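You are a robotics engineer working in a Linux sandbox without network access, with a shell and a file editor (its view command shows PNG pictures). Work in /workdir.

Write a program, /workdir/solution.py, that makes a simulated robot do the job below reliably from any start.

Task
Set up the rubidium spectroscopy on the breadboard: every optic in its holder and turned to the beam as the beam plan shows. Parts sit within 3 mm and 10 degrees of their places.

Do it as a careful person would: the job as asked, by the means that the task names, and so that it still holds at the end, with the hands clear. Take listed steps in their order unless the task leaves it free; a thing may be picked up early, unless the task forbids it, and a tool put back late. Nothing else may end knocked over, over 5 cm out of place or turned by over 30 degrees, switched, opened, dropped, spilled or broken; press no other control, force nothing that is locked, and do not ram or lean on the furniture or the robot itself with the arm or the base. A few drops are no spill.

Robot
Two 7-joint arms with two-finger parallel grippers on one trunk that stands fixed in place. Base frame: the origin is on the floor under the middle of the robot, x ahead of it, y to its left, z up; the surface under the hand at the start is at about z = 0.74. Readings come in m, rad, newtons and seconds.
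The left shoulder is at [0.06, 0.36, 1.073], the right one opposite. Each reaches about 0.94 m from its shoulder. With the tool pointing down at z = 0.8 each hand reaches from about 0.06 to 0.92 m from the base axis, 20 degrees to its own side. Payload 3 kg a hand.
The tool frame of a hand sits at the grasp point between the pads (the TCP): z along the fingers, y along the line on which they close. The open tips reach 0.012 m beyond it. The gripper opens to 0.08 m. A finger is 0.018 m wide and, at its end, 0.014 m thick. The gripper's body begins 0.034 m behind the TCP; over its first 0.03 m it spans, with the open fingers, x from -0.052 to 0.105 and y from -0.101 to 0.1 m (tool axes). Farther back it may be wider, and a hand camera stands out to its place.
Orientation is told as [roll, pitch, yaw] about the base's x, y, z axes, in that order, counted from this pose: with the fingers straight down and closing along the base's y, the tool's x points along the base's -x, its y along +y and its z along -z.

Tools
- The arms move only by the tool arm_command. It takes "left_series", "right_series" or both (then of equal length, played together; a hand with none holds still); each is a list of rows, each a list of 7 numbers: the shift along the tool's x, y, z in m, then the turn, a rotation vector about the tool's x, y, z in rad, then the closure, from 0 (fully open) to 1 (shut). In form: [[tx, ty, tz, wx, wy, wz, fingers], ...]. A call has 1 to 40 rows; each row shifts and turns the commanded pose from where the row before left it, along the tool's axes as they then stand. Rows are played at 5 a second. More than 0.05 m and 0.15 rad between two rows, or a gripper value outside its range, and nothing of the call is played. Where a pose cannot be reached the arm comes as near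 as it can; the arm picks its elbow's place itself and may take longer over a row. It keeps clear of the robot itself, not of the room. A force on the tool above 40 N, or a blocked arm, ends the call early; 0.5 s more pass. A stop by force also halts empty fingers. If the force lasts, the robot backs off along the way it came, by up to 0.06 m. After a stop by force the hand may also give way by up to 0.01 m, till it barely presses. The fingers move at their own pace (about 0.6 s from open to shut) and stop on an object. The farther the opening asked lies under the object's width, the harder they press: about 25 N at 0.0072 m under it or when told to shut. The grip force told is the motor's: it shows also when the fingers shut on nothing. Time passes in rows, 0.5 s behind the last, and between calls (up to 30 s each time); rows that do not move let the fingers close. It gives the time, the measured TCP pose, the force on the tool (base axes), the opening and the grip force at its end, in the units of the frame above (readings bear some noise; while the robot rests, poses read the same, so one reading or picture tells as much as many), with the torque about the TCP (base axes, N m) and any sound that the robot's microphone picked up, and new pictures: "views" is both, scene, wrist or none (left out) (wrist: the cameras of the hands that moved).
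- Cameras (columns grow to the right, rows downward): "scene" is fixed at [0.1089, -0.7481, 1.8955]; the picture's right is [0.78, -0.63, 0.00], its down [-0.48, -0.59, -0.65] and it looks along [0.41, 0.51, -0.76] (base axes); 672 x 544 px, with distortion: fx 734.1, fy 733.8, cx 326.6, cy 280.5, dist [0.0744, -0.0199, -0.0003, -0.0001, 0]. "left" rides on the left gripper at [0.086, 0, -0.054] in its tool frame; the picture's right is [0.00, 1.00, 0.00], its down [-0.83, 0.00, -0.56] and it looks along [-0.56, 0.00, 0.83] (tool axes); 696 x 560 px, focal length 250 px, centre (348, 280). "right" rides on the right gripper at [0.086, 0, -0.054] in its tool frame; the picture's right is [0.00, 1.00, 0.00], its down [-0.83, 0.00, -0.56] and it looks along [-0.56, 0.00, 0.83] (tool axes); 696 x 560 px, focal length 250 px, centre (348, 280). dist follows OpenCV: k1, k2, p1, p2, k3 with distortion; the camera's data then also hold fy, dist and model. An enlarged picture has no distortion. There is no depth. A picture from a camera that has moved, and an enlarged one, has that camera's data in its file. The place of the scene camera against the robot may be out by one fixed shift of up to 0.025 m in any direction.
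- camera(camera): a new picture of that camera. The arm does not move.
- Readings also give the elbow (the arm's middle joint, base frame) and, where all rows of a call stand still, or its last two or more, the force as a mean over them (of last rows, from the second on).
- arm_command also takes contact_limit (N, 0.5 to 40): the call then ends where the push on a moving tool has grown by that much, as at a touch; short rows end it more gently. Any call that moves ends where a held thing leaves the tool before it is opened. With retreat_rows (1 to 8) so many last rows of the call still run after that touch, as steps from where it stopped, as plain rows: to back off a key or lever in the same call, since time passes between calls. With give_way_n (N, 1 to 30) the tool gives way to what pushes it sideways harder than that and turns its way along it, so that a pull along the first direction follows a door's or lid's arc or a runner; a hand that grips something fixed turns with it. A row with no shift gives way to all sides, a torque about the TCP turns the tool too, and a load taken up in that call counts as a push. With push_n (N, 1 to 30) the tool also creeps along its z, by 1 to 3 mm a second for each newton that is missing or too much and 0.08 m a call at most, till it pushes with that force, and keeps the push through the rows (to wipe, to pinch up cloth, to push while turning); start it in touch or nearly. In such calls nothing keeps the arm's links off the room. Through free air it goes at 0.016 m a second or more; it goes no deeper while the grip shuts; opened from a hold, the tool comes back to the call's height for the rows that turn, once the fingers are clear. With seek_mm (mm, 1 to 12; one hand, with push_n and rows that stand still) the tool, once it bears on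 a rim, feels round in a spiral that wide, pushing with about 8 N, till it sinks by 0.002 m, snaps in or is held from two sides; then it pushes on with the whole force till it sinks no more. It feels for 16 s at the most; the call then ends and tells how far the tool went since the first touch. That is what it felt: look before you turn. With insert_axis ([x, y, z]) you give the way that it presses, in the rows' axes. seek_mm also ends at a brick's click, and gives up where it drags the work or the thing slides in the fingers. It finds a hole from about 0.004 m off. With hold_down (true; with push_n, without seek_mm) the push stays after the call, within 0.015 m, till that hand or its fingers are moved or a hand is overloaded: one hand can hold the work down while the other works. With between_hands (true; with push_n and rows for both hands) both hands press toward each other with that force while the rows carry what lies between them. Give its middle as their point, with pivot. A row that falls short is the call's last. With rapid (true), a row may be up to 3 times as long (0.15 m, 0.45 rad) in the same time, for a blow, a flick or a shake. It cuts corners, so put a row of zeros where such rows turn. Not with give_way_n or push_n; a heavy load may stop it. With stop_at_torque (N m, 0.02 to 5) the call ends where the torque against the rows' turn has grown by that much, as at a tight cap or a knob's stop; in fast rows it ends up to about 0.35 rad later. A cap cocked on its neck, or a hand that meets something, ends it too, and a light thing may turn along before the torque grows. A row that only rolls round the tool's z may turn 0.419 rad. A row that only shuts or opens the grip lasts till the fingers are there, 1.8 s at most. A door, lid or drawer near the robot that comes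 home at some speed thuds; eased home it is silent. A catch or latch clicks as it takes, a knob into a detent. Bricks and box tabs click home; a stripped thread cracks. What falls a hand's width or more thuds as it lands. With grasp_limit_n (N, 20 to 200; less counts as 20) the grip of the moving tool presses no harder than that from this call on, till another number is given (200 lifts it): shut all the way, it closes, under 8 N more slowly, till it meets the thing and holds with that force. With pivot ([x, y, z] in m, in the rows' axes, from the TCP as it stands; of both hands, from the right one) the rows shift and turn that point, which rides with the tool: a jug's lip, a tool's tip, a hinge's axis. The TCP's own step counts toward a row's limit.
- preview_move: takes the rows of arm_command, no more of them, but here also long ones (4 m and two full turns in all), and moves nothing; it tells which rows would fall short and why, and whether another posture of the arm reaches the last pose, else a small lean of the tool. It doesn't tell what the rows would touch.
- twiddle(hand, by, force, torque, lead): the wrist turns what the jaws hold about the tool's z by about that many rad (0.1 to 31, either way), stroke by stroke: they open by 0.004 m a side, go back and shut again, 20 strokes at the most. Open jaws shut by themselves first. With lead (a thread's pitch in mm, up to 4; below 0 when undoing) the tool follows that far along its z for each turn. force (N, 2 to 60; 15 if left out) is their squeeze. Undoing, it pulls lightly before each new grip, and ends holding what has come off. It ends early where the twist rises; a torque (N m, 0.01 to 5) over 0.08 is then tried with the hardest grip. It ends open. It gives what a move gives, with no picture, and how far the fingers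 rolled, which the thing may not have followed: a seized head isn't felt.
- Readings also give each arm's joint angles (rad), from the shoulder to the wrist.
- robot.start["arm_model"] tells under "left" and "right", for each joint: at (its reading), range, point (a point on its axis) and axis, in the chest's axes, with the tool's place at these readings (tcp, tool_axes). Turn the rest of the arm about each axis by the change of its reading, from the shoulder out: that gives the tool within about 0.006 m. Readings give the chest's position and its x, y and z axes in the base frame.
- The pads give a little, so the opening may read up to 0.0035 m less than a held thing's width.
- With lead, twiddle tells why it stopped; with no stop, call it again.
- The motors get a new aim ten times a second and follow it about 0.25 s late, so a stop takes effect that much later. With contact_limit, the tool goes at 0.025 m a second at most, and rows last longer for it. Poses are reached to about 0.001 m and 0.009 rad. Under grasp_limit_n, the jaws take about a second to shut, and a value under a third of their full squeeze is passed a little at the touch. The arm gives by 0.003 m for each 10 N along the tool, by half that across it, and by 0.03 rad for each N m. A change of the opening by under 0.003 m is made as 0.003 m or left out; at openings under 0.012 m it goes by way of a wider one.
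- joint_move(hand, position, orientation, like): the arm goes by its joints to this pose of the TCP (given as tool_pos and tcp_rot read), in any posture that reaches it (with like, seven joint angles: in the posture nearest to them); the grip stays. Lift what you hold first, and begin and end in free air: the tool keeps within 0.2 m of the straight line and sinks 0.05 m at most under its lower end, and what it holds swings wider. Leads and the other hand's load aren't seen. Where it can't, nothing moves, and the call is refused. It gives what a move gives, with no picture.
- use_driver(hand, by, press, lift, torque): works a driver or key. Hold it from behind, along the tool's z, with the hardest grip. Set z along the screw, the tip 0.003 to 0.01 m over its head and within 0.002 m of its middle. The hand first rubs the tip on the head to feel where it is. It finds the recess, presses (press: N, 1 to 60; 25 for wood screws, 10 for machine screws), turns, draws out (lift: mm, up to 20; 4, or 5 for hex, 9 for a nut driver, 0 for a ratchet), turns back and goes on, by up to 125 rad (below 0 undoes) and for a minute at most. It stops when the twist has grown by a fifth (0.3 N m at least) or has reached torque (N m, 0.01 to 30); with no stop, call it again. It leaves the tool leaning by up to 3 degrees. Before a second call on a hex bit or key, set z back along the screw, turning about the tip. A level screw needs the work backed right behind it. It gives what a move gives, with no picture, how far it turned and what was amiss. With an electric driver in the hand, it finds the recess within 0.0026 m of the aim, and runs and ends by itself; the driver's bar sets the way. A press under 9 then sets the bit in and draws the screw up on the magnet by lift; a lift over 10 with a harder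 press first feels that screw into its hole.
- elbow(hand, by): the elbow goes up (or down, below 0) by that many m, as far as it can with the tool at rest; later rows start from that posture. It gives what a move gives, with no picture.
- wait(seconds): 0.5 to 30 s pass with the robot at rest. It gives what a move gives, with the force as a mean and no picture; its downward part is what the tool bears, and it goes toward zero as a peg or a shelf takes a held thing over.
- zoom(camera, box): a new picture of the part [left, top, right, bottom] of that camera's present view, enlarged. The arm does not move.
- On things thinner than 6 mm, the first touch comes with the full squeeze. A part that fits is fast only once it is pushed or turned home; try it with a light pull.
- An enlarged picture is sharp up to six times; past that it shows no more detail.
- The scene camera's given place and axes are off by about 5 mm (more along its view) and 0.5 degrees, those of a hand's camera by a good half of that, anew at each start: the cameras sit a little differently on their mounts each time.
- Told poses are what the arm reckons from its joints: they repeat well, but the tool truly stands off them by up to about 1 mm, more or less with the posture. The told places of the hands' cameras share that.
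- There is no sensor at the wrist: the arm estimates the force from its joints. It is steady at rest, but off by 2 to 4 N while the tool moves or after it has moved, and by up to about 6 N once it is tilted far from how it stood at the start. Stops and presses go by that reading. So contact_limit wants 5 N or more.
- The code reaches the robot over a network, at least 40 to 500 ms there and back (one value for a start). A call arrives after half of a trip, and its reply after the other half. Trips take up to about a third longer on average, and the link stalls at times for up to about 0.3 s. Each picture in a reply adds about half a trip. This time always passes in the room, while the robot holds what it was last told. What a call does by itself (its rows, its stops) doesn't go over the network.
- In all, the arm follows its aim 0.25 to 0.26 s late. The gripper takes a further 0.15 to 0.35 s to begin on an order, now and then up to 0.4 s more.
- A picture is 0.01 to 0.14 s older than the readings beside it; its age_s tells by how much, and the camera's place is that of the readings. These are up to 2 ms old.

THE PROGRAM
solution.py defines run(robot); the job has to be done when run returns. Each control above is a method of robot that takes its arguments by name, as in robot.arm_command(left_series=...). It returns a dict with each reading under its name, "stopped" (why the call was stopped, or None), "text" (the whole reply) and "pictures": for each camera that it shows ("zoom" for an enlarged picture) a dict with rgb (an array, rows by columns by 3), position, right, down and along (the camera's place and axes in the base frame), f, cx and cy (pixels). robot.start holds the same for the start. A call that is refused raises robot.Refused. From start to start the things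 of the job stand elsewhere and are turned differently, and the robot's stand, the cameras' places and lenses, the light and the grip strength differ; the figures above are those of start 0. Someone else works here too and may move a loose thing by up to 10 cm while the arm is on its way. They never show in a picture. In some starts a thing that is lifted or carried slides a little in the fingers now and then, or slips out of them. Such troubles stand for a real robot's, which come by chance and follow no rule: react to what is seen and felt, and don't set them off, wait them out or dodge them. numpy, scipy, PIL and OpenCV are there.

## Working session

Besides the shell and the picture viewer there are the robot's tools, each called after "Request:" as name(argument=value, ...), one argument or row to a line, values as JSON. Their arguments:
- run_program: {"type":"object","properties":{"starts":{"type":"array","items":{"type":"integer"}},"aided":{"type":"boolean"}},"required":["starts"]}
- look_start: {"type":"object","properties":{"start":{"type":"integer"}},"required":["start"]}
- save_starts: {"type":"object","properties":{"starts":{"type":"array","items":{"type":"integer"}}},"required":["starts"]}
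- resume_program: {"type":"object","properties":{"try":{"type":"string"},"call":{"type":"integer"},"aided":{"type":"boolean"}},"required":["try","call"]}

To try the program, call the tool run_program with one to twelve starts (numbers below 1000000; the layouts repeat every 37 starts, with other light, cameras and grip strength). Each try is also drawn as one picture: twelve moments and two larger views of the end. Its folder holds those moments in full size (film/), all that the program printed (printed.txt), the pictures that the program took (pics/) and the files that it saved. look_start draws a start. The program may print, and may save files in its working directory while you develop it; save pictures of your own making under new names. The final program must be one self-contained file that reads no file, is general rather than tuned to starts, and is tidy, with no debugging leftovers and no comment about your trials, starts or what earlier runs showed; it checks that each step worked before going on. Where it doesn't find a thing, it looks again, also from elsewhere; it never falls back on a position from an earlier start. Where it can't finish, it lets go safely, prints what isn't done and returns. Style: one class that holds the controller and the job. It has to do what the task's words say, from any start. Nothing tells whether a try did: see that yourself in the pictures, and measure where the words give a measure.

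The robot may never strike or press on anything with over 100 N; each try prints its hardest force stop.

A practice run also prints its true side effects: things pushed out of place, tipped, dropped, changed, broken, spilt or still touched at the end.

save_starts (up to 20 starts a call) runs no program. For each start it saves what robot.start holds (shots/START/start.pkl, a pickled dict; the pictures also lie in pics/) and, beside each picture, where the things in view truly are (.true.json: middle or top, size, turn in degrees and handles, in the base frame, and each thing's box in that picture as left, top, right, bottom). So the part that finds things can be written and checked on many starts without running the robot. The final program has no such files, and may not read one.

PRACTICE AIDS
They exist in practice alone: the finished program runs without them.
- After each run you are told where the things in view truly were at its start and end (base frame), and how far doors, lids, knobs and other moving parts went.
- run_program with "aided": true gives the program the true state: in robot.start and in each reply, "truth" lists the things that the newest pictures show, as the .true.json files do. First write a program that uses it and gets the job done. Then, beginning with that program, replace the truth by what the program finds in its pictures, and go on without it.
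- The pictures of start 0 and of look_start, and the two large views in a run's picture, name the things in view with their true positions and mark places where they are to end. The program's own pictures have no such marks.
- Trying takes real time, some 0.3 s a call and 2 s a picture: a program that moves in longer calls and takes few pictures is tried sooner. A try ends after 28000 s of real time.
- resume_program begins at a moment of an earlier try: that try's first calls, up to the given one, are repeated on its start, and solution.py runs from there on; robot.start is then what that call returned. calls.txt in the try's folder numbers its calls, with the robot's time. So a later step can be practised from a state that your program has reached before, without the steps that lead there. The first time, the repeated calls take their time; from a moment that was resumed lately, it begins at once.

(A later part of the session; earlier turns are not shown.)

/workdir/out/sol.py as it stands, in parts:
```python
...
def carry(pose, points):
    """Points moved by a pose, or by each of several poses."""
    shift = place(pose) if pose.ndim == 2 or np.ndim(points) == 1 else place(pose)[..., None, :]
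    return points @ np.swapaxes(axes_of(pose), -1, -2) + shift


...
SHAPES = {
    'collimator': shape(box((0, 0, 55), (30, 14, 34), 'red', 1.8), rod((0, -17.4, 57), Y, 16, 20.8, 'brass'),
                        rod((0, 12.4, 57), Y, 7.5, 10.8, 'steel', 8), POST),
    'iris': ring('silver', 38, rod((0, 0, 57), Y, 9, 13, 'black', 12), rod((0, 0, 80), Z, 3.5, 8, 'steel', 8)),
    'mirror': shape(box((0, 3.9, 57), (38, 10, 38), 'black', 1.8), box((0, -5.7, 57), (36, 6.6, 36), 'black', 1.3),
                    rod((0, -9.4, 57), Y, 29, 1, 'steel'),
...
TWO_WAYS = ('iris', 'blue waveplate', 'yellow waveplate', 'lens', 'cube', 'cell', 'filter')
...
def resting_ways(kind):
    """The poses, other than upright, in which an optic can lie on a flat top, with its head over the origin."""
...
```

```bash
cd /workdir/dev && cat t25.py; cat st.py; grep -n "" ../runs/022_start47/log.txt | sed -n '/\[251 /,/\[305 /p' | cut -c1-170
```

```text
from st import *
import sys
def report(b,p,top=14):
  print('part',vv_(place(p.pose)),np.degrees(np.arctan2(p.pose[1,0],p.pose[0,0])),'board',vv_(place(b.board.pose)))
  for name,things in (('fixtures',b.fixtures()),):
    tight=relief(things); R=(relief([*things,p]),tight,relief(things,0.003))
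    ways=[w for w in approaches(p.kind) if lean_of(p.pose@w.pose)<1.1]
    ok=[]
    for w in ways:
        w=with_holds(w,p.body)
        if not len(w.holds): continue
        c=w.costs+hand_costs(R,p.pose,w)
        T=(p.pose@(w.holds[c.argmin()] if np.isfinite(c.min()) else w.pose))[None]; row=[]
        st=min(stretch(arm,T)[0] for arm in b.arms)
        if st>0.73: continue
        for arm in b.arms:
            j,reached=postures(arm,T,arm.at); spare=np.minimum(j-arm.limits[:,0],arm.limits[:,1]-j)[0]
            row.append(f"{arm.name[0]} st{stretch(arm,T)[0]:.3f}/{stretch(arm,(p.pose@w.pose)[None])[0]:.3f} r{int(reached[0])} sp{spare.min():.2f}(j{spare.argmin()+1}) w{int(wrist_clear(arm,j,tight)[0])}")
        br=bearing(b.arms[1],T)[0]
        ok.append((c.min(),lean_of(T[0]),f"c{c.min():.1f} w{w.width*1e3:.0f} z{vv_(T[0,:3,2],1)} x{vv_(T[0,:3,0],1)} lean{np.degrees(lean_of(T[0])):.0f} yaw{np.degrees(br[6]):.0f} "+' | '.join(row)))
    print(name,len(ways),len(ok))
    for c,_,s in sorted(ok)[:top]: print('  ',s)
if __name__=='__main__':
    if sys.argv[1]=='seed':
        from t28 import case
        for k in sys.argv[2:]: b=case(int(k)); report(b,b.parts[0],8)
    else:
        b=state(sys.argv[1],int(sys.argv[2])); report(b,[p for p in b.parts if p.kind==sys.argv[3]][0])
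# state(run,n): builder as it was at call n; views(b,run,ns)
from replay import *
from solh import _NAMES
def pack(b): return dict(mounts=[a.mount for a in b.arms],board=b.board.pose,furn=[(f.side,len(f.body.solids)==1,f.pose) for f in b.furniture],parts=[(p.kind,p.pose) for p in b.parts])
def state(run,n=0):
    fn=f'/workdir/runs/{run}/states.pkl'
    if not os.path.exists(fn):
        class K(recorded(run)._Dev):
            def next_move(s): raise Done('survey')
        pickle.dump((0,pack(replay(run,999,K))),open(fn,'wb'))
    S=None
    with open(fn,'rb') as f:
        while True:
            try: k,s=pickle.load(f)
            except EOFError: break
            if S is None or k<=n: S=s
    class R:
        class Refused(Exception): pass
        def say(s,*a): print(*a)
    r=R(); r.start=decode(next(calls(run))[2]); r.truth=[]; r.f=None; b=Dev(r)
    for a,m in zip(b.arms,S['mounts']): a.mount=m
    b.board=Record(body=BOARD,pose=S['board']); b.furnish([Record(body=CARD if c else STANDS[sd],pose=P,side=sd) for sd,c,P in S['furn']])
    b.parts=[Record(kind=k,body=SHAPES[k],pose=P,moved=0,handy=None,stuck=None,score=0) for k,P in S['parts']]
    return b
def views(b,run,ns):
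    V=[]
    for n,(name,kw,rep) in enumerate(calls(run)):
        if isinstance(rep,dict):
            if 'left_tool_pos' in rep: b.readings=rep
            if rep.get('truth'): b.robot.truth=rep['truth']
            if n in ns and rep['pictures']:
                k,p=list(decode(rep)['pictures'].items())[0]; V.append(b.view_of([a for a in b.arms if a.name==kw['camera']][0],p)); V[-1].n=n
        if n>=max(ns): return V
def lying_pose(kind,t):
    "rough"
    return None
def show(V,things,size=330,pad=0.06):
    ims=[]
    for v in V:
        c,d=project(v,carry(things[0][1],things[0][0].centre)); h=pad*v.f/d; k=size/(2*h); off=c-h
        im=cv2.warpAffine(rgb_of(v),np.array([[k,0,(.5-off[0])*k-.5],[0,k,(.5-off[1])*k-.5]]),(size,size))
        for (body,P),col in zip(things,((0,255,0),(255,0,0),(255,255,0))): dr(v,body,P,im,k,col,off)
        ims.append(im)
    sheet(ims,min(len(ims),4),name='/workdir/out/a.png')
106:[251 605s 964r]   put ERR(0.8 -0.5 -0.7) y0 t106/109
107:[251 605s 966r] MOVE cube>socket left c4.2 w34 g49 lean61/45 from(768.5 407.7 768.4) t3
108:[255 615s 976r]   meas 2 shift (-1.4 2.0 3.9) ERR(0.4 1.2 0.5) y1 t111/109 NONE
109:[255 615s 1006r] MOVE cube>floor left c4.9 w34 g49 lean9/14 from(767.1 409.8 772.3) t30
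110:[259 640s 1023r]   meas 2 shift (0.2 -0.1 0.0) ERR(0.2 0.9 1.0) y0 t110/109 c4.9
111:[264 651s 1034r]   meas 3 shift (0.1 0.1 -0.2) ERR(0.2 0.9 0.8) y0 t110/109 c4.9
112:[266 657s 1038r]   grip True gap33.6 F29.0
113:[266 657s 1039r]   route rows10 fall 21 21 21 haz6
114:[269 662s 1047r]   load s0.61 d (-0.2 0.2 0.0) (0.0 -0.1 0.3) gap33.6 ERR(0.2 0.9 0.3) y-0 t106/105
115:[270 665s 1050r]   touch (-0.0 0.0 2.2) F [3.2, 0.9, -1.9] stopped in row 2 (left hand): the force 
116:[274 670s 1055r]   put ERR(0.8 -1.5 -0.7) y-0 t106/109
117:[274 670s 1057r] MOVE cube>socket left c4.2 w34 g49 lean61/45 from(585.8 438.4 768.4) t2
118:[278 681s 1066r]   meas 2 shift (0.1 2.4 3.9) ERR(1.1 0.1 0.8) y0 t110/109 NONE
119:[278 681s 1099r] MOVE cube>floor left c4.6 w34 g49 lean5/1 from(585.9 440.8 772.3) t33
120:[282 705s 1116r]   meas 2 shift (0.1 0.3 -0.7) ERR(1.2 0.5 0.5) y-1 t109/109 c4.6
121:[287 715s 1129r]   meas 3 shift (0.0 -0.0 -0.1) ERR(1.2 0.5 0.4) y-1 t109/109 c4.6
122:[289 721s 1133r]   grip True gap33.6 F29.2
123:[289 721s 1135r]   route rows10 fall 21 21 21 haz6
124:[292 726s 1144r]   load s0.60 d (-0.2 0.1 0.1) (0.0 -0.9 0.3) gap33.6 ERR(-0.0 1.2 0.7) y1 t106/105
125:[293 729s 1148r]   touch (-0.1 0.3 2.3) F [3.2, 0.1, -2.5] stopped in row 2 (left hand): the force 
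126:[297 735s 1156r]   LOOK AGAIN ['(759.6 436.6 756.8)'] False
127:[305 748s 1174r]    now cube (787.0 409.8 771.7) up-0.34 s0.40 shifted ERR(0.6 1.0 0.5) y-1 t110/109
```

```bash
cd /workdir && grep -h "   now " runs/*/log.txt | grep -v " cell " | sed -E 's/.*now ([a-z ]+) \(([-0-9. ]+)\) up([-0-9.]+).* t([0-9]+)\/([0-9.]+).*/\1 \5/' | awk '{t=$NF; $NF=""; if (t>5) a[$0]=a[$0]" "t} END{for(k in a) print k": "a[k]}' | python3 -c "
import sys
for l in sys.stdin:
    k,v=l.split(':'); print(k, sorted(map(float,v.split())))
"; cd dev; python - <<'E'
from st import *
for k in SHAPES:
    print(k,[(round(float(np.degrees(np.arccos(w[2,2])))),np.round(-w[2,:3],2).tolist(),round(float(carry(w,SHAPES[k].head)[2]*1e3),1)) for w in resting_ways(k)])
E
python t25.py 022_start47 305 cube
```

```text
cube  [90.0, 90.0, 109.0, 109.0, 109.0, 109.0, 109.0, 109.0, 109.0, 109.0, 109.0, 109.0]
filter  [91.0, 91.0, 91.0, 91.0, 91.0, 91.0, 91.0, 91.0, 91.0, 91.0, 92.0]
photodiode  [90.0]
iris  [77.0, 91.0, 91.0, 91.0]
lens  [6.0, 62.0, 84.0, 91.0, 91.0, 91.0, 91.0, 91.0, 91.0, 91.0, 91.0, 91.0, 91.0, 91.0, 91.0, 91.0, 91.0, 91.0, 91.0]
mirror  [13.0, 19.0, 70.0, 73.0, 73.0, 90.0, 90.0, 90.0, 90.0, 90.0, 90.0, 90.0, 90.0, 90.0, 90.0, 90.0, 90.0, 90.0, 90.0, 90.0, 97.0, 100.0, 115.0, 115.0, 115.0, 115.0, 120.0, 180.0, 180.0]
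yellow waveplate  [77.0, 91.0, 91.0, 91.0, 91.0, 91.0, 91.0, 91.0, 91.0, 91.0, 91.0, 100.0, 104.0, 104.0, 105.0, 107.0, 125.0]
collimator  [90.0, 90.0, 90.0]
blue waveplate  [83.0, 83.0, 84.0, 84.0, 84.0, 91.0]
dump  [77.0, 78.0, 78.0, 78.0, 85.0, 85.0, 85.0, 85.0]
collimator [(90, [-1.0, -0.0, -0.0], 15.0), (90, [1.0, -0.0, -0.0], 15.0), (90, [-0.74, 0.68, -0.0], 14.6), (90, [0.74, 0.68, -0.0], 14.6), (78, [-0.0, 0.98, -0.21], 17.7), (66, [-0.11, -0.91, -0.4], 27.8)]
iris [(90, [-0.0, 1.0, -0.0], 6.5), (77, [-0.97, -0.0, -0.23], 19.0), (180, [0.0, 0.0, 1.0], 27.0)]
mirror [(90, [-0.0, -1.0, -0.0], 13.8), (90, [-0.99, -0.12, 0.0], 19.2), (90, [0.99, -0.12, 0.0], 19.2), (71, [-0.32, 0.89, -0.32], 20.8), (72, [-0.77, 0.56, -0.32], 21.8), (117, [0.45, 0.77, 0.45], 19.5)]
dump [(83, [0.99, -0.0, -0.13], 13.5), (83, [-0.99, -0.0, -0.13], 13.5), (78, [-0.0, 0.98, -0.21], 14.0), (83, [-0.0, -0.99, -0.12], 17.0), (167, [-0.0, -0.22, 0.98], 13.9), (148, [-0.0, 0.53, 0.85], 15.6)]
blue waveplate [(90, [-0.0, 1.0, -0.0], 6.3), (77, [0.98, -0.0, -0.22], 18.7), (169, [-0.2, -0.0, 0.98], 18.6)]
yellow waveplate [(90, [-0.0, 1.0, -0.0], 6.3), (77, [0.98, -0.0, -0.22], 18.7), (169, [-0.2, -0.0, 0.98], 18.6)]
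lens [(90, [-0.0, 1.0, -0.0], 6.3), (77, [0.98, -0.0, -0.22], 18.8), (169, [-0.2, -0.0, 0.98], 18.7)]
cube [(106, [-0.96, -0.0, 0.27], 17.0), (106, [-0.0, -0.96, 0.27], 17.0), (111, [0.66, -0.66, 0.36], 22.0), (111, [-0.66, -0.66, 0.36], 22.0), (67, [-0.65, -0.65, -0.38], 21.9), (67, [0.65, -0.65, -0.38], 21.9)]
cell [(60, [-0.0, 0.87, -0.5], 12.4)]
filter [(92, [-0.0, -1.0, 0.03], 5.7), (90, [1.0, -0.0, -0.0], 18.0), (180, [0.0, 0.0, 1.0], 18.0)]
photodiode [(90, [-0.0, 1.0, -0.0], 12.0), (90, [-1.0, -0.0, -0.0], 16.0), (90, [1.0, -0.0, -0.0], 16.0), (90, [-0.0, -1.0, -0.0], 20.5), (90, [-0.71, 0.71, -0.0], 17.8), (90, [0.71, 0.71, -0.0], 17.8)]
part (787.0 409.8 771.7) 133.9281925573479 board (635.6 -39.5 753.0)
fixtures 160 108
   c0.1 w34 z(-0.1 0.1 -1.0) x(-0.7 0.7 0.2) lean10 yaw-45 l st0.649/0.649 r1 sp0.75(j2) w1 | r st0.978/0.979 r0 sp0.00(j2) w0
   c0.2 w34 z(0.4 -0.4 -0.8) x(0.6 -0.6 0.6) lean35 yaw135 l st0.576/0.577 r1 sp0.85(j7) w1 | r st0.997/0.997 r0 sp0.00(j2) w0
   c0.2 w34 z(0.1 -0.1 -1.0) x(-0.7 0.7 -0.1) lean5 yaw-45 l st0.616/0.617 r1 sp0.83(j2) w1 | r st0.981/0.981 r0 sp0.00(j2) w0
   c0.2 w34 z(0.1 -0.1 -1.0) x(0.7 -0.7 0.1) lean5 yaw135 l st0.616/0.617 r0 sp0.00(j7) w1 | r st0.981/0.981 r0 sp0.00(j2) w0
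   c0.2 w34 z(0.2 -0.2 -0.9) x(-0.7 0.7 -0.3) lean20 yaw-45 l st0.591/0.593 r1 sp0.86(j2) w1 | r st0.987/0.987 r0 sp0.00(j2) w0
   c0.2 w34 z(0.2 -0.2 -0.9) x(0.7 -0.7 0.3) lean20 yaw135 l st0.591/0.593 r1 sp0.34(j7) w1 | r st0.987/0.987 r0 sp0.00(j2) w0
   c0.2 w34 z(0.5 -0.5 -0.6) x(0.5 -0.5 0.8) lean50 yaw135 l st0.567/0.570 r1 sp0.85(j2) w1 | r st1.011/1.010 r0 sp0.00(j2) w0
   c0.3 w34 z(0.4 -0.4 -0.8) x(-0.6 0.6 -0.6) lean35 yaw-45 l st0.574/0.577 r1 sp0.87(j2) w1 | r st0.997/0.997 r0 sp0.00(j2) w0
   c0.4 w34 z(-0.1 0.1 -1.0) x(0.7 -0.7 -0.2) lean10 yaw135 l st0.646/0.649 r0 sp0.00(j7) w1 | r st0.978/0.979 r0 sp0.00(j2) w0
   c0.4 w34 z(-0.3 0.3 -0.9) x(-0.6 0.6 0.4) lean25 yaw-45 l st0.684/0.687 r1 sp0.63(j2) w1 | r st0.979/0.980 r0 sp0.00(j2) w1
   c2.0 w20 z(0.1 -0.1 -1.0) x(-0.7 0.7 -0.1) lean5 yaw-45 l st0.604/0.609 r1 sp0.86(j2) w1 | r st0.983/0.983 r0 sp0.00(j2) w0
   c2.0 w20 z(0.1 -0.1 -1.0) x(0.7 -0.7 0.1) lean5 yaw135 l st0.604/0.609 r0 sp0.00(j7) w1 | r st0.983/0.983 r0 sp0.00(j2) w0
   c2.1 w20 z(0.2 -0.2 -0.9) x(-0.7 0.7 -0.3) lean20 yaw-45 l st0.580/0.586 r1 sp0.89(j2) w1 | r st0.991/0.990 r0 sp0.00(j2) w0
   c2.1 w20 z(0.2 -0.2 -0.9) x(0.7 -0.7 0.3) lean20 yaw135 l st0.580/0.586 r1 sp0.40(j7) w1 | r st0.991/0.990 r0 sp0.00(j2) w0
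```

```bash
cd /workdir/dev; python - <<'E'
from st import *
def rw(kind,th):
    body = SHAPES[kind]
    hull = ConvexHull(body.corners)
    gaps = -(hull.equations[:, :3] @ body.centre + hull.equations[:, 3])
    feet = body.centre + hull.equations[:, :3] * gaps[:, None]
    stable = np.flatnonzero((feet @ hull.equations[:, :3].T + hull.equations[:, 3]).max(1) < 1e-5)
    downs, ways = [] if kind == 'cell' else [-Z], []
    for face in stable[np.argsort(gaps[stable])]:
        down = hull.equations[face, :3]
        twins = [down, down * (-1, -1, 1)] if kind in TWO_WAYS else [down]
        if all(twin @ other < th for twin in twins for other in downs):
            downs.append(down)
            # tipping margin: least angle to tip
            on=body.corners[np.abs(body.corners@down+hull.equations[face,3])<2e-4]
            B=np.linalg.svd(down[None])[2][1:]
            try: m=-(ConvexHull(on@B.T).equations@np.r_[feet[face]@B.T,1]).max()
            except Exception: m=0
            ways.append((round(float(np.degrees(np.arccos(-down[2])))),np.round(down,2).tolist(),round(gaps[face]*1e3,1),round(float(np.degrees(m/gaps[face])))))
    return ways
for k in SHAPES:
    if k not in('cell','lens','yellow waveplate'):
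        print(k); 
        for w in rw(k,0.97)[:14]: print('   ',w)
E
```

```text
collimator
    (90, [-1.0, 0.0, -0.0], np.float64(15.0), 9)
    (90, [1.0, -0.0, 0.0], np.float64(15.0), 9)
    (90, [0.95, -0.3, 0.0], np.float64(15.0), 9)
    (90, [-0.95, -0.3, -0.0], np.float64(15.0), 9)
    (90, [-0.74, 0.68, 0.0], np.float64(16.5), 14)
    (90, [0.74, 0.68, 0.0], np.float64(16.5), 14)
    (80, [0.59, 0.79, -0.18], np.float64(17.0), 0)
    (80, [-0.59, 0.79, -0.18], np.float64(17.0), 0)
    (78, [-0.0, 0.98, -0.21], np.float64(19.1), 4)
    (66, [-0.11, -0.91, -0.4], np.float64(22.4), 0)
    (138, [0.0, 0.68, 0.74], np.float64(23.1), 14)
    (163, [0.0, -0.3, 0.95], np.float64(23.5), 12)
    (180, [-0.0, 0.0, 1.0], np.float64(23.9), 6)
iris
    (90, [0.0, 1.0, -0.0], np.float64(6.5), 85)
    (77, [-0.97, -0.0, -0.23], np.float64(17.3), 18)
    (180, [0.0, 0.0, 1.0], np.float64(34.1), 3)
mirror
    (90, [-0.0, -1.0, -0.0], np.float64(11.2), 43)
    (90, [-0.99, -0.12, -0.0], np.float64(18.9), 5)
    (90, [0.99, -0.12, 0.0], np.float64(18.9), 5)
    (71, [-0.32, 0.89, -0.32], np.float64(21.2), 16)
    (72, [-0.77, 0.56, -0.32], np.float64(21.3), 9)
    (90, [0.0, 1.0, 0.0], np.float64(22.8), 5)
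    (117, [0.45, 0.77, 0.45], np.float64(24.2), 16)
    (173, [0.0, -0.12, 0.99], np.float64(24.9), 5)
dump
    (83, [0.99, 0.0, -0.13], np.float64(12.2), 11)
    (83, [-0.99, -0.0, -0.13], np.float64(12.2), 11)
    (78, [-0.0, 0.98, -0.21], np.float64(13.7), 12)
    (83, [-0.0, -0.99, -0.12], np.float64(14.0), 7)
    (167, [0.0, -0.22, 0.98], np.float64(23.4), 4)
    (148, [0.0, 0.53, 0.85], np.float64(25.1), 2)
blue waveplate
    (90, [0.0, 1.0, -0.0], np.float64(6.3), 95)
    (77, [0.98, -0.0, -0.22], np.float64(17.0), 18)
    (169, [-0.2, 0.0, 0.98], np.float64(26.1), 1)
cube
    (106, [-0.96, 0.0, 0.27], np.float64(16.8), 10)
    (106, [-0.0, -0.96, 0.27], np.float64(16.8), 10)
    (90, [-1.0, 0.0, -0.0], np.float64(17.0), 6)
    (90, [-0.0, -1.0, -0.0], np.float64(17.0), 6)
    (75, [0.97, 0.0, -0.26], np.float64(17.1), 6)
    (75, [0.0, -0.97, -0.26], np.float64(17.1), 6)
    (111, [0.66, -0.66, 0.36], np.float64(21.9), 2)
    (111, [-0.66, -0.66, 0.36], np.float64(21.9), 2)
    (67, [-0.65, -0.65, -0.38], np.float64(22.1), 3)
    (67, [0.65, -0.65, -0.38], np.float64(22.1), 3)
    (90, [0.71, 0.71, 0.0], np.float64(22.8), 3)
    (90, [-0.71, 0.71, -0.0], np.float64(22.8), 3)
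    (180, [0.0, 0.0, 1.0], np.float64(24.3), 3)
filter
    (92, [-0.0, -1.0, 0.03], np.float64(5.9), 50)
    (90, [1.0, -0.0, -0.0], np.float64(18.0), 10)
    (180, [-0.0, -0.0, 1.0], np.float64(25.5), 7)
photodiode
    (90, [0.0, 1.0, -0.0], np.float64(13.8), 54)
    (90, [-1.0, 0.0, 0.0], np.float64(16.0), 26)
    (90, [1.0, -0.0, -0.0], np.float64(16.0), 26)
    (90, [-0.0, -1.0, -0.0], np.float64(18.7), 24)
    (90, [-0.71, 0.71, -0.0], np.float64(19.1), 1)
    (90, [0.71, 0.71, 0.0], np.float64(19.1), 1)
    (76, [-0.41, -0.88, -0.24], np.float64(20.9), 0)
    (76, [0.41, -0.88, -0.24], np.float64(20.9), 0)
    (127, [0.16, -0.78, 0.6], np.float64(23.3), 2)
    (127, [-0.16, -0.78, 0.6], np.float64(23.3), 2)
    (180, [-0.0, -0.0, 1.0], np.float64(35.6), 1)
```

```bash
cd /workdir && for s in 78 42; do echo == $s; grep -v "  meas\|  seat\|  load s0.[4-9]\|  home\|  grip True\|  put\|  check\|  route\|STOPPED.*sank\|SEEK.*sank\|NO ROOM\|LET GO\|HOME.* c0\.[0-5]" runs/022_start$s/log.txt | cut -c1-140; done
```

```text
== 78
[30 49s 222r] STOCK board (684.4 110.9 753.0) missing [] ['coll55', 'phot43', 'yell39', 'lens43', 'cube37', 'filt37', 'blue44', 'cell45', 'm
[30 49s 247r] MOVE cube>socket left c1.9 w34 g49 lean0/0 from(782.9 318.5 753.3) t26
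[53 122s 316r] MOVE mirror>socket left c0.1 w38 g53 lean0/0 from(633.0 232.4 753.2) t6
[75 163s 366r] MOVE mirror>socket right c0.2 w38 g53 lean0/0 from(690.9 -101.8 752.9) t2
[98 209s 419r] MOVE lens>socket left c0.0 w38 g52 lean0/0 from(610.2 151.5 752.9) t1
[121 253s 474r]   UNTANGLE left (649.5 397.5 877.1)
[189 369s 632r] MOVE dump>HOME left c1.6 w23 g38 lean15/15 from(834.7 73.4 739.9) t0
[211 409s 685r] MOVE cube>HOME left c1.7 w34 g42 lean0/0 from(572.6 397.6 751.0) t1
[303 563s 897r] PREVIEW right hand would fall short: row 6, 7, 8 (row 6: joint 1 at its end (1 is at the shoulder); short by 0.02 m and 0.03
[304 563s 900r]   UNTANGLE right (519.7 -205.7 899.6)
[329 614s 968r] MOVE filter>HOME left c1.9 w10 g25 lean15/15 from(857.7 532.8 740.0) t0
[341 641s 995r] STOPPED arm_command stopped in row 14 (left hand): the held thing left the tool; the commanded pose is now the measured one
[344 645s 999r]   LOOK AGAIN ['(842.8 249.4 753.0)'] False
[352 655s 1026r]    now filter (911.9 245.1 746.0) up0.00 s0.49 new ERR(-0.6 -0.5 0.0) y0 t90/91
[352 655s 1071r] DRAG filter left lean30 at(908.6 233.7 767.3) by(-24.6 -91.8 0.0) t45
[358 697s 1094r]   touch (0.7 -0.1 7.1) F [-0.5, -1.3, 1.3] stopped in row 3 (left hand): the force 
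[361 706s 1100r]   LOOK AGAIN ['(879.3 155.1 746.0)'] False
[369 718s 1120r]   GONE filter 4 sc-0.52 sup0.11 ERR(22.4 87.5 0.0) y0 t90/91
[369 718s 1132r]    now filter (889.3 157.0 745.8) up-0.00 s0.41 new ERR(-0.5 -0.5 -0.4) y-0 t90/91
[369 718s 1175r] DRAG filter left lean30 at(885.9 145.7 767.0) by(-0.0 -20.0 0.0) t43
[374 765s 1206r]   touch (-0.1 -1.0 7.7) F [0.1, -2.2, 1.6] stopped in row 3 (left hand): the force 
[377 771s 1211r]   LOOK AGAIN ['(868.5 103.1 745.6)'] False
[385 783s 1229r]   GONE filter 4 sc-0.19 sup0.18 ERR(-0.5 18.5 -0.4) y-0 t90/91
[385 783s 1238r]    now filter (889.2 137.4 746.1) up0.00 s0.46 new ERR(-0.7 -1.0 0.1) y-1 t90/91
[385 783s 1273r] DRAG filter left lean30 at(885.6 125.7 767.4) by(-5.2 -19.3 0.0) t35
[390 829s 1302r]   touch (0.6 -0.6 7.4) F [0.7, -2.7, -0.5] stopped in row 3 (left hand): the force 
[393 835s 1306r]   LOOK AGAIN ['(865.7 84.0 746.1)'] False
[401 848s 1325r]   GONE filter 4 sc-0.14 sup0.20 ERR(4.3 18.0 0.1) y0 t90/91
[401 848s 1333r]    now filter (885.0 118.3 745.6) up0.00 s0.50 new ERR(-0.5 -0.8 -0.3) y-0 t90/91
[401 848s 1368r] DRAG filter left lean30 at(881.2 106.6 767.0) by(5.2 -19.3 0.0) t35
[406 894s 1402r]   touch (0.9 -0.6 7.3) F [0.0, -1.2, 0.4] stopped in row 3 (left hand): the force 
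[409 900s 1407r]   LOOK AGAIN ['(866.0 65.2 745.8)'] False
[417 913s 1426r]   GONE filter 4 sc-0.21 sup0.15 ERR(-5.5 19.2 -0.3) y-0 t90/91
[417 913s 1433r]    now filter (889.0 99.1 745.7) up0.00 s0.48 new ERR(-1.1 -0.2 -0.1) y0 t90/91
[417 913s 1464r] MOVE collimator>socket left c0.4 w30 g45 lean15/15 from(779.3 110.6 758.4) t31
[439 984s 1557r] DRAG filter left lean30 at(879.4 75.3 767.1) by(-16.8 62.8 0.0) t32
[441 1013s 1572r]   UNTANGLE left (879.4 76.3 882.2)
[443 1018s 1611r] DRAG filter left lean30 at(879.3 74.8 767.2) by(-16.8 62.8 0.0) t35
[448 1059s 1639r]   touch (1.5 0.4 7.5) F [1.0, -2.7, 0.5] stopped in row 3 (left hand): the force 
[451 1067s 1646r]   LOOK AGAIN ['(859.5 86.8 745.9)'] False
[459 1080s 1662r]   GONE filter 4 sc-0.62 sup0.03 ERR(14.9 -62.2 -0.1) y-1 t90/91
[459 1080s 1669r]    now filter (872.8 160.7 745.4) up0.01 s0.46 new ERR(-0.9 -0.8 -0.2) y-0 t89/91
[459 1080s 1694r] MOVE filter>floor left c6.2 w36 g51 lean15/15 from(872.8 160.7 745.4) t25
[474 1144s 1751r]   touch (0.6 0.3 2.7) F [-0.2, -1.5, -0.1] stopped in row 2 (left hand): the force 
[478 1149s 1757r] MOVE filter>socket left c2.1 w36 g51 lean32/60 from(710.4 524.8 747.4) t1
[491 1175s 1785r] STOPPED arm_command stopped in row 12 (left hand): the held thing left the tool; the commanded pose is now the measured on
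[494 1179s 1788r]   LOOK AGAIN ['(822.7 399.4 753.0)'] False
[502 1188s 1807r]    now filter (875.0 384.3 746.5) up-0.00 s0.49 new ERR(0.1 0.2 0.4) y-0 t90/91
[502 1188s 1837r] MOVE filter>floor left c5.6 w36 g51 lean15/15 from(875.0 384.3 746.5) t30
[518 1247s 1881r]   touch (0.8 -0.2 2.8) F [-0.4, -1.3, 0.3] stopped in row 2 (left hand): the force 
[522 1252s 1887r] MOVE filter>socket left c2.1 w36 g51 lean32/60 from(670.4 534.8 747.4) t1
[535 1280s 1919r] STOPPED arm_command stopped in row 23 (left hand): the held thing left the tool; the commanded pose is now the measured on
[535 1280s 1919r] TEXT heard: thud
[538 1283s 1921r]   LOOK AGAIN ['(809.2 114.7 753.0)'] False
[546 1293s 1944r]    now filter (836.2 55.2 745.4) up0.01 s0.53 new ERR(-0.6 0.3 -0.2) y0 t89/91
[546 1293s 1980r] MOVE filter>floor left c5.6 w36 g51 lean16/15 from(836.2 55.2 745.4) t35
[560 1352s 2033r] STOPPED arm_command stopped in row 23 (left hand): the held thing left the tool; the commanded pose is now the measured on
[563 1356s 2037r]   LOOK AGAIN ['(642.5 586.3 753.0)'] False
[571 1364s 2054r]    now filter (689.2 519.0 745.2) up0.02 s0.48 new ERR(0.3 0.3 -0.1) y0 t89/91
[571 1364s 2055r] MOVE filter>socket left c2.0 w36 g51 lean29/60 from(689.2 519.0 745.2) t1
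[591 1427s 2133r]   SEEK (1.3 0.6 -0.1) 
[598 1452s 2163r]   SEEK (0.2 1.6 -0.2) 
[606 1470s 2184r]   NOT HOME (-5.0 4.1 -4.8) F [0.4, -0.3, 5.8]
[608 1473s 2188r]   LOWER FAILED
[608 1473s 2188r]   LOOK AGAIN ['(603.5 -254.5 751.0)'] False
== 42
[30 43s 235r] STOCK board (734.0 60.9 753.0) missing [] ['coll56', 'phot46', 'yell42', 'lens39', 'cube36', 'filt52', 'blue56', 'cell44', 'mi
[48 120s 333r]   SEEK (-0.7 1.1 -22.6) 
[54 126s 351r] MOVE mirror>socket left c0.6 w38 g53 lean15/15 from(798.4 49.3 752.7) t8
[76 172s 406r] MOVE cube>socket left c3.1 w34 g49 lean15/15 from(890.4 205.8 740.5) t5
[98 217s 460r] MOVE cell>floor right c3.5 w25 g40 lean15/15 from(824.1 -340.6 752.4) t4
[102 227s 468r] PREVIEW right hand would fall short: row 3 (row 3: the arm is stretched; short by 0.011 m and 0.0 rad; another posture of th
[103 227s 469r] PREVIEW right hand would fall short: row 3 (row 3: the arm is stretched; short by 0.011 m and 0.0 rad; another posture of th
[103 227s 475r] MOVE dump>holder right c0.6 w23 g38 lean0/0 from(737.9 -396.1 740.3) t7
[125 266s 530r] MOVE cell>floor right c3.0 w69 g77 lean15/15 from(823.9 -340.2 752.9) t3
[142 298s 566r]   LOOK AGAIN ['(794.7 -389.0 752.4)'] False
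[150 306s 579r]    now cell (793.9 -386.2 751.7) up1.00 s0.44 shifted ERR(-0.1 0.8 -0.3) y0 t0/15
[195 382s 693r] MOVE collimator>socket left c1.8 w30 g45 lean15/15 from(755.0 -8.2 753.2) t2
[217 416s 746r] MOVE collimator>HOME left c1.5 w30 g45 lean30/30 from(685.3 347.4 751.0) t1
[228 435s 768r] STOPPED arm_command stopped in row 6 (left hand): the held thing left the tool; the commanded pose is now the measured one
[231 438s 770r]   LOOK AGAIN ['(796.2 309.2 753.0)'] False
[239 446s 791r]    now collimator (779.9 350.8 766.3) up0.00 s0.49 new ERR(-1.0 1.8 -0.1) y0 t90/90
[239 446s 810r] MOVE collimator>socket left c5.9 w16 g42 lean38/64 from(779.9 350.8 766.3) t19
[265 508s 883r]   LOOK AGAIN ['(685.5 422.4 799.1)'] False
[273 516s 899r]    now collimator (684.7 423.5 750.7) up1.00 s0.49 shifted ERR(-1.1 3.6 -0.4) y-0 t0/4
[273 516s 906r] MOVE collimator>HOME left c1.5 w30 g45 lean30/30 from(684.7 423.5 750.7) t7
[284 541s 933r] STOPPED arm_command stopped in row 17 (left hand): the held thing left the tool; the commanded pose is now the measured one
[284 541s 933r] TEXT heard: thud
[286 543s 935r]   LOOK AGAIN ['(782.1 129.8 753.0)'] False
[294 552s 957r]    now collimator (766.0 151.8 766.0) up0.01 s0.55 new ERR(-0.7 1.3 -1.5) y63 t89/90
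[294 552s 976r] MOVE iris>socket left c0.3 w38 g52 lean15/15 from(829.8 176.8 758.4) t19
[317 602s 1062r] MOVE collimator>floor left c8.3 w14 g22 lean16/15 from(766.0 151.8 766.0) t24
[332 639s 1099r]   touch (0.3 0.3 0.9) F [0.8, -1.9, 2.1] stopped in row 2 (left hand): the force 
[336 644s 1119r] MOVE filter>socket right c1.4 w36 g51 lean0/0 from(693.3 68.7 753.3) t14
[359 686s 1183r] MOVE collimator>HOME left c4.0 w14 g29 lean60/30 from(692.3 488.9 755.0) t7
[406 769s 1302r] MOVE cube>HOME left c1.4 w34 g42 lean0/0 from(609.0 419.8 752.1) t1
[575 1040s 1646r] STOPPED arm_command stopped in row 4 (left hand): the held thing left the tool; the commanded pose is now the measured one
[578 1044s 1648r]   LOOK AGAIN ['(656.6 195.4 753.0)'] False
[586 1051s 1667r]    now mirror (646.6 208.0 801.2) up-0.43 s0.46 new ERR(-0.5 1.9 1.3) y-0 t115/115
[586 1051s 1691r] MOVE mirror>socket left c0.1 w38 g53 lean0/0 from(734.2 247.3 759.0) t24
[609 1113s 1757r] MOVE mirror>floor left c6.2 w13 g39 lean44/26 from(646.6 208.0 801.2) t10
[629 1160s 1810r]   LOOK AGAIN ['(649.6 507.3 758.9)'] False
[637 1171s 1827r] MOVE mirror>socket left c3.6 w18 g34 lean45/45 from(689.4 539.5 759.3) t3
[663 1218s 1888r]   UNTANGLE left (585.6 381.2 899.6)
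[708 1285s 1981r] MOVE lens>HOME right c1.2 w12 g27 lean0/0 from(716.2 -185.7 740.3) t0
```

```bash
cd /workdir && for s in 38 40 43 45 48; do echo == $s; grep -v "  meas\|  seat\|  load s0.[4-9]\|  home\|  grip True\|  put\|  check\|  route\|STOPPED.*sank\|SEEK.*sank\|NO ROOM\|LET GO\|HOME.* c0\.[0-5]\|STOCK" runs/022_start$s/log.txt | cut -c1-130; done
```

```text
== 38
[75 150s 345r] MOVE mirror>socket left c0.1 w38 g53 lean0/0 from(547.2 52.9 753.0) t1
[97 186s 392r] MOVE mirror>socket right c0.1 w38 g53 lean0/0 from(576.7 -240.9 753.1) t3
[110 214s 418r]   DOUBT mirror 1 0.30 ERR(0.6 -0.8 -0.0) y-0 t0/0
[110 214s 418r]   LOOK AGAIN ['(438.1 206.4 801.9)'] False
[119 225s 440r]    now mirror (436.2 209.7 750.9) up1.00 s0.43 shifted ERR(-0.8 1.3 -0.1) y-0 t0/0
[176 329s 586r] MOVE cube>HOME left c1.7 w34 g42 lean0/0 from(434.5 114.7 741.0) t1
[199 370s 643r] MOVE cell>HOME right c1.0 w25 g40 lean15/15 from(674.1 -132.1 765.6) t1
[345 631s 1000r] STOPPED arm_command stopped in row 22 (right hand): the held thing left the tool; the commanded pose is now the m
[348 634s 1002r]   LOOK AGAIN ['(505.5 -18.2 753.0)'] False
[356 643s 1029r]    now mirror (475.1 4.7 762.4) up-0.17 s0.41 new ERR(0.2 0.1 -0.2) y-1 t100/100
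[356 643s 1033r] MOVE photodiode>socket right c0.0 w32 g47 lean0/0 from(448.0 -22.8 740.5) t4
[379 690s 1086r] MOVE mirror>socket left c1.3 w38 g53 lean40/60 from(475.1 4.7 762.4) t4
[426 781s 1213r]   UNTANGLE right (329.6 -580.0 1099.8)
== 40
[30 50s 272r] MOVE filter>socket right c0.5 w36 g51 lean15/15 from(759.2 34.1 753.4) t19
[52 120s 335r] MOVE iris>HOME left c0.8 w38 g52 lean15/15 from(777.2 144.6 740.5) t1
[75 165s 385r] MOVE cell>floor right c0.5 w25 g40 lean1/0 from(652.3 -298.0 765.0) t5
[93 205s 427r] MOVE mirror>socket right c0.6 w38 g53 lean0/0 from(715.1 -25.5 753.2) t3
[115 248s 488r] MOVE mirror>socket right c0.1 w38 g53 lean0/0 from(711.2 -165.1 753.2) t4
[137 291s 550r] MOVE lens>socket right c1.4 w12 g27 lean15/15 from(674.3 -95.9 753.2) t5
[160 339s 615r]   GONE lens 1 sc-0.22 sup0.22 ERR(33.8 -68.6 42.8) y-33 t0/91
[160 339s 615r]   LOOK AGAIN ['(644.8 -429.6 800.4)'] False
[168 349s 629r]   GONE lens 4 sc-0.40 sup0.14 ERR(33.8 -68.6 42.8) y-33 t0/91
[168 349s 635r]    now lens (645.7 -349.1 746.9) up-0.02 s0.39 new ERR(-1.0 -0.4 0.3) y0 t91/91
[168 349s 648r] MOVE mirror>socket left c0.3 w38 g53 lean0/0 from(784.1 195.1 751.1) t13
[191 405s 717r] MOVE photodiode>socket left c1.3 w32 g47 lean30/60 from(712.8 157.9 766.9) t6
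[215 456s 794r] MOVE filter>socket right c0.1 w36 g51 lean0/0 from(571.5 -450.6 751.6) t12
[238 507s 867r] MOVE lens>socket right c2.3 w38 g46 lean31/61 from(645.7 -349.1 746.9) t10
[264 559s 935r] MOVE cube>socket left c4.1 w34 g49 lean45/45 from(846.2 58.7 741.1) t3
[333 701s 1115r] MOVE mirror>socket right c1.4 w38 g53 lean15/15 from(836.9 -210.2 739.8) t2
[355 746s 1183r]   UNTANGLE left (331.9 579.6 1100.8)
[380 800s 1259r] MOVE cube>HOME left c1.9 w20 g35 lean0/0 from(683.6 260.7 751.0) t1
[499 1021s 1521r]   UNTANGLE right (685.2 -169.7 877.1)
[545 1104s 1623r]   UNTANGLE left (328.7 578.9 1101.5)
== 43
[30 50s 270r] MOVE lens>socket right c1.9 w38 g52 lean30/60 from(449.3 53.8 745.3) t12
[54 127s 342r] MOVE mirror>socket left c0.1 w38 g53 lean0/0 from(694.4 433.5 751.5) t7
[77 180s 399r] MOVE photodiode>socket left c2.0 w32 g47 lean30/60 from(614.9 345.5 756.9) t3
[101 230s 462r] MOVE cell>floor right c3.0 w69 g77 lean0/0 from(552.4 22.4 765.6) t6
[101 230s 462r]   UNTANGLE right (330.6 -580.8 1099.6)
[121 279s 510r]   LOOK AGAIN ['(755.2 -179.5 752.4)'] False
[129 290s 525r] MOVE collimator>HOME left c1.1 w30 g45 lean0/0 from(605.2 106.3 753.1) t1
[218 451s 739r] MOVE cube>HOME left c1.7 w34 g42 lean0/0 from(753.5 187.8 740.7) t0
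[244 500s 799r] PREVIEW right hand would fall short: row 6, 7, 8, 9 (row 6: joint 1 at its end (1 is at the shoulder); short by 0.
[245 500s 801r]   UNTANGLE right (725.3 -63.0 897.3)
[355 715s 1063r] STOPPED arm_command stopped in row 28 (left hand): the held thing left the tool; the commanded pose is now the me
[358 719s 1066r]   LOOK AGAIN ['(652.3 -5.8 753.0)'] False
[364 732s 1077r]   UNTANGLE right (718.6 -24.9 898.5)
[369 744s 1093r]    now filter (695.5 24.1 752.5) up1.00 s0.52 new ERR(0.5 -0.0 -0.5) y-1 t0/0
[393 791s 1157r] MOVE lens>socket left c0.5 w38 g52 lean0/0 from(440.6 -243.1 751.0) t3
[404 815s 1182r] STOPPED arm_command stopped in row 12 (left hand): the held thing left the tool; the commanded pose is now the me
[404 815s 1182r] TEXT heard: thud
[406 818s 1184r]   LOOK AGAIN ['(622.1 -71.0 753.0)'] False
[415 835s 1207r]    now lens (609.1 -100.8 753.2) up1.00 s0.56 new ERR(0.1 0.2 0.1) y-0 t0/0
[415 835s 1208r] MOVE lens>socket left c0.0 w38 g52 lean0/0 from(609.1 -100.8 753.2) t1
== 45
[30 48s 279r] MOVE cube>socket left c1.9 w34 g49 lean0/0 from(709.5 92.5 753.6) t23
[53 120s 346r] MOVE cell>floor right c1.8 w25 g40 lean31/45 from(837.4 -74.0 760.1) t6
[70 165s 389r]   touch (0.1 -0.4 0.8) F [-2.1, 1.7, 1.4] stopped in row 3 (right hand): the force
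[74 171s 395r]   LOOK AGAIN ['(774.4 -489.6 752.4)'] False
[82 181s 407r]    now cell (777.3 -492.6 752.3) up1.00 s0.38 shifted ERR(-0.7 0.4 -0.7) y-0 t0/11
[82 181s 409r] MOVE blue waveplate>socket left c1.8 w38 g52 lean31/60 from(623.3 405.1 748.1) t2
[108 242s 482r] MOVE filter>socket right c0.7 w36 g51 lean30/30 from(829.3 -18.2 740.3) t3
[176 371s 655r] MOVE mirror>HOME left c0.6 w38 g53 lean15/15 from(826.8 127.7 740.1) t1
[220 446s 763r] MOVE cube>HOME left c1.7 w34 g42 lean0/0 from(572.1 360.1 751.0) t1
[288 571s 929r]   UNTANGLE left (682.6 147.2 877.2)
[425 826s 1254r] MOVE photodiode>HOME left c0.7 w32 g47 lean0/0 from(642.1 200.7 740.8) t1
== 48
[30 45s 295r] MOVE lens>socket right c0.0 w38 g52 lean0/0 from(648.7 -42.0 753.6) t93
[52 109s 358r] MOVE cell>floor right c5.2 w70 g79 lean15/15 from(653.6 29.5 765.8) t6
[65 139s 388r]   touch (1.2 0.7 1.4) F [1.8, -1.0, 2.0] stopped in row 2 (right hand): the force
[138 260s 546r] MOVE dump>HOME left c0.8 w23 g38 lean15/15 from(736.5 -104.7 752.8) t2
[297 533s 923r] MOVE cube>HOME left c2.4 w20 g35 lean0/0 from(832.6 285.2 739.9) t8
[365 649s 1081r] MOVE photodiode>HOME left c0.8 w32 g47 lean15/15 from(866.0 417.3 739.9) t1
```

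```bash
cd /workdir && awk -F'[[ ]' '$2>=571 && $2<=700' runs/022_start78/log.txt | cut -c1-170; awk -F'[[ ]' '$2>=137 && $2<=168' runs/022_start40/log.txt | cut -c1-170
```

```text
[571 1364s 2054r]    now filter (689.2 519.0 745.2) up0.02 s0.48 new ERR(0.3 0.3 -0.1) y0 t89/91
[571 1364s 2055r] MOVE filter>socket left c2.0 w36 g51 lean29/60 from(689.2 519.0 745.2) t1
[576 1377s 2067r]   meas 2 shift (-0.2 0.3 0.5) ERR(0.3 0.7 0.5) y-0 t89/91 c1.9
[581 1386s 2075r]   meas 3 shift (-0.2 -0.1 0.8) ERR(0.1 0.6 0.4) y-0 t90/91 c2.0
[583 1390s 2079r]   grip True gap35.2 F37.3
[583 1390s 2080r]   route rows41 fall 52 125 92 haz41
[586 1402s 2096r]   load s0.49 d (-1.2 0.1 6.0) (-0.1 8.2 0.1) gap35.2 ERR(6.4 -1.2 -3.1) y-0 t8/0
[588 1405s 2102r]   load s0.60 d (0.1 0.1 0.1) (0.0 0.1 0.2) gap35.2 ERR(5.4 -1.0 -4.8) y-0 t0/8
[588 1405s 2102r]   seat (0.0 0.0 0.0)
[591 1427s 2133r]   SEEK (1.3 0.6 -0.1) 
[592 1428s 2135r]   home (0.9 -0.8 15.1) F [0.5, -2.9, 1.2]
[593 1428s 2137r]   load s0.62 d (-0.0 0.0 0.0) (0.0 -0.1 -0.0) gap35.2 ERR(6.1 -0.3 -4.5) y-0 t1/8
[595 1430s 2141r]   load s0.60 d (0.0 0.0 0.0) (0.0 0.2 -0.0) gap35.2 ERR(6.1 -1.1 -4.4) y-0 t0/9
[595 1430s 2141r]   seat (0.0 0.0 0.0)
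[598 1452s 2163r]   SEEK (0.2 1.6 -0.2) 
[599 1453s 2165r]   home (1.6 2.0 15.3) F [1.6, -1.8, 1.0]
[600 1453s 2167r]   load s0.62 d (-0.0 -0.0 -0.0) (0.0 0.1 -0.1) gap35.2 ERR(5.7 -0.8 -4.6) y-0 t0/8
[602 1456s 2171r]   load s0.60 d (0.0 -0.0 -0.0) (0.0 0.1 -0.1) gap35.2 ERR(5.6 -1.2 -4.6) y-0 t0/8
[602 1456s 2171r]   seat (-0.3 0.1 0.0)
[605 1469s 2183r] STOPPED arm_command stopped in row 2 (left hand): it sank and bears again, or is held from two sides; the commanded pose is now the measured one
[605 1469s 2183r]   SEEK (-4.8 4.6 -20.1) : it sank and bears again, or is held from
[606 1470s 2184r]   NOT HOME (-5.0 4.1 -4.8) F [0.4, -0.3, 5.8]
[607 1470s 2186r]   load s0.52 d (0.7 0.0 -4.2) (-0.0 -4.1 0.2) gap35.2 ERR(2.1 0.7 -1.6) y-0 t5/11
[608 1473s 2188r]   LOWER FAILED
[608 1473s 2188r]   LOOK AGAIN ['(603.5 -254.5 751.0)'] False
[619 1492s 2216r]   load s0.53 d (-0.1 -0.0 -0.2) (-0.1 -0.3 0.0) gap35.2 ERR(0.5 0.2 -1.0) y-0 t0/3
[620 1498s 2220r]   NO ROOM left (0.8 -0.3 1.7) [0.632, 0.874, -0.826, 1.957, 0.105, -0.29, -2.459]
[621 1498s 2222r]   load s0.57 d (0.3 0.1 0.1) (0.1 -0.1 0.1) gap35.2 ERR(1.4 1.6 2.9) y0 t0/5
[623 1507s 2232r]   load s0.57 d (-0.2 0.0 -0.1) (0.1 0.1 -0.1) gap35.2 ERR(0.3 1.4 3.2) y-0 t0/1
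[625 1512s 2239r]   load s0.63 d (0.4 0.1 0.1) (0.2 0.7 -0.0) gap35.2 ERR(0.8 0.8 3.3) y0 t1/1
[625 1512s 2239r]   seat (0.2 -0.3 -0.0)
[628 1519s 2245r]   home (-0.5 0.2 3.6) F [1.2, -4.2, 0.5]
[629 1519s 2247r]   load s0.58 d (-0.0 0.1 -0.0) (0.1 0.2 0.0) gap35.2 ERR(0.0 0.5 4.0) y0 t0/1
[633 1524s 2252r]   put ERR(0.7 0.4 -0.1) y0 t0/0
[633 1524s 2256r] MOVE collimator>HOME left c0.2 w30 g45 lean15/15 from(572.6 397.6 751.0) t4
[635 1535s 2263r]   meas 1 shift (1.5 -0.6 -0.0) ERR(1.1 -0.9 -0.1) y-0 t0/0 c0.2
[640 1541s 2268r]   meas 2 shift (-0.2 0.7 0.6) ERR(0.9 -0.2 0.6) y-0 t0/0 c0.2
[642 1546s 2271r]   grip True gap29.6 F37.9
[642 1546s 2272r]   route rows39 fall 52 115 64 haz38
[645 1557s 2286r]   load s0.62 d (-0.3 0.2 0.2) (-0.5 -0.5 -0.0) gap29.6 ERR(0.1 0.1 -0.8) y-0 t1/0
[647 1559s 2290r]   load s0.68 d (-0.4 0.3 0.2) (0.1 0.1 0.0) gap29.6 ERR(-0.8 -0.2 -0.0) y0 t0/0
[647 1559s 2290r]   seat (-0.3 -0.6 -0.0)
[650 1567s 2298r]   home (-0.5 -0.3 -0.5) F [0.3, -2.1, 0.2]
[651 1567s 2300r]   load s0.67 d (-0.2 0.1 0.1) (0.1 0.3 0.0) gap29.6 ERR(-0.9 0.9 -0.7) y0 t0/1
[655 1572s 2305r]   put ERR(-0.6 1.0 0.0) y0 t0/0
[655 1572s 2306r] MOVE filter>HOME left c0.1 w36 g51 lean0/0 from(574.7 470.4 750.9) t1
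[657 1578s 2311r]   meas 1 shift (0.2 0.1 0.1) ERR(0.9 0.5 -0.0) y-2 t0/0 c0.1
[662 1584s 2317r]   meas 2 shift (-0.4 0.2 0.1) ERR(0.4 0.7 0.1) y-1 t0/0 c0.1
[664 1589s 2320r]   grip True gap35.5 F38.0
[664 1589s 2321r]   route rows27 fall 52 124 64 haz28
[667 1598s 2333r]   load s0.63 d (-0.1 0.4 -0.1) (0.1 -0.7 0.1) gap35.5 ERR(-0.1 0.3 0.0) y-0 t1/0
[669 1600s 2337r]   load s0.68 d (-0.1 0.2 -0.1) (0.1 -0.5 0.1) gap35.5 ERR(0.2 1.2 -0.1) y-0 t1/0
[669 1600s 2337r]   seat (0.4 -0.1 -0.0)
[672 1607s 2345r]   home (0.5 -0.6 -0.0) F [-0.3, -2.9, 0.1]
[673 1607s 2347r]   load s0.65 d (-0.5 0.0 0.1) (0.1 0.0 0.0) gap35.5 ERR(0.1 0.2 0.1) y-0 t0/1
[677 1613s 2352r]   put ERR(-0.5 -0.1 0.0) y0 t0/0
[677 1613s 2353r] MOVE mirror>HOME right c0.1 w38 g53 lean0/0 from(812.7 -307.2 750.8) t1
[680 1622s 2360r]   meas 1 shift (0.0 0.6 -0.0) ERR(0.8 1.6 -0.3) y-0 t0/0 c0.1
[685 1630s 2367r]   meas 2 shift (0.2 -0.5 0.3) ERR(0.9 1.1 -0.0) y-0 t0/0 c0.2
[687 1634s 2369r]   grip True gap37.7 F38.0
[687 1634s 2370r]   route rows14 fall 52 64 64 haz12
[690 1640s 2379r]   load s0.66 d (-0.1 0.0 0.2) (0.0 -0.1 -0.0) gap37.7 ERR(0.5 2.4 -0.4) y-0 t0/0
[692 1643s 2384r]   load s0.74 d (-0.2 0.1 0.2) (0.1 0.1 -0.1) gap37.7 ERR(-0.3 2.9 0.3) y0 t0/0
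[692 1643s 2384r]   seat (0.5 0.9 -0.0)
[695 1651s 2392r]   home (-0.1 0.0 -0.1) F [-0.1, -0.8, 1.3]
[696 1651s 2394r]   load s0.72 d (-0.2 0.1 0.1) (0.1 0.3 -0.2) gap37.7 ERR(0.2 3.1 -0.2) y0 t0/0
[700 1656s 2400r]   put ERR(-0.5 1.8 0.0) y0 t0/0
[700 1656s 2400r] MOVE mirror>HOME left c0.2 w38 g53 lean15/15 from(615.3 -184.1 750.3) t1
[137 291s 544r]   put ERR(-1.6 1.1 -0.0) y-0 t0/0
[137 291s 550r] MOVE lens>socket right c1.4 w12 g27 lean15/15 from(674.3 -95.9 753.2) t5
[139 301s 560r]   meas 1 shift (-0.7 0.1 -0.3) ERR(-1.5 0.2 -0.3) y-0 t0/0 c1.4
[144 307s 566r]   meas 2 shift (0.8 0.1 -0.6) ERR(-0.8 0.3 -0.9) y-1 t0/0 c1.4
[146 312s 569r]   grip True gap11.6 F27.1
[146 312s 569r]   route rows17 fall 97 97 52 haz28
[149 318s 585r]   load s0.62 d (-0.7 0.3 -0.3) (-0.4 -14.0 0.5) gap11.6 ERR(-1.7 -4.8 -0.5) y-1 t14/1
[151 321s 591r]   load s0.76 d (0.1 0.0 -0.0) (-0.0 0.0 0.1) gap11.6 ERR(-2.0 -4.5 -2.1) y-1 t0/14
[151 321s 591r]   seat (0.0 0.0 0.0)
[154 332s 604r] STOPPED arm_command stopped in row 2 (right hand): it sank and bears again, or is held from two sides; the commanded pose is now the measured one
[154 332s 604r]   SEEK (-0.2 5.2 -20.8) ): it sank and bears again, or is held fro
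[155 333s 606r]   home (0.8 4.9 -2.3) F [0.7, -0.2, 1.8]
[156 333s 609r]   load s0.72 d (0.3 -0.1 0.0) (0.0 -0.0 -0.3) gap11.6 ERR(-1.4 -5.1 -2.4) y0 t2/17
[160 339s 615r]   GONE lens 1 sc-0.22 sup0.22 ERR(33.8 -68.6 42.8) y-33 t0/91
[160 339s 615r]   LOOK AGAIN ['(644.8 -429.6 800.4)'] False
[168 349s 629r]   GONE lens 4 sc-0.40 sup0.14 ERR(33.8 -68.6 42.8) y-33 t0/91
[168 349s 635r]    now lens (645.7 -349.1 746.9) up-0.02 s0.39 new ERR(-1.0 -0.4 0.3) y0 t91/91
[168 349s 635r]   put ERR(33.8 -68.6 42.8) y-33 t0/91
[168 349s 648r] MOVE mirror>socket left c0.3 w38 g53 lean0/0 from(784.1 195.1 751.1) t13
```

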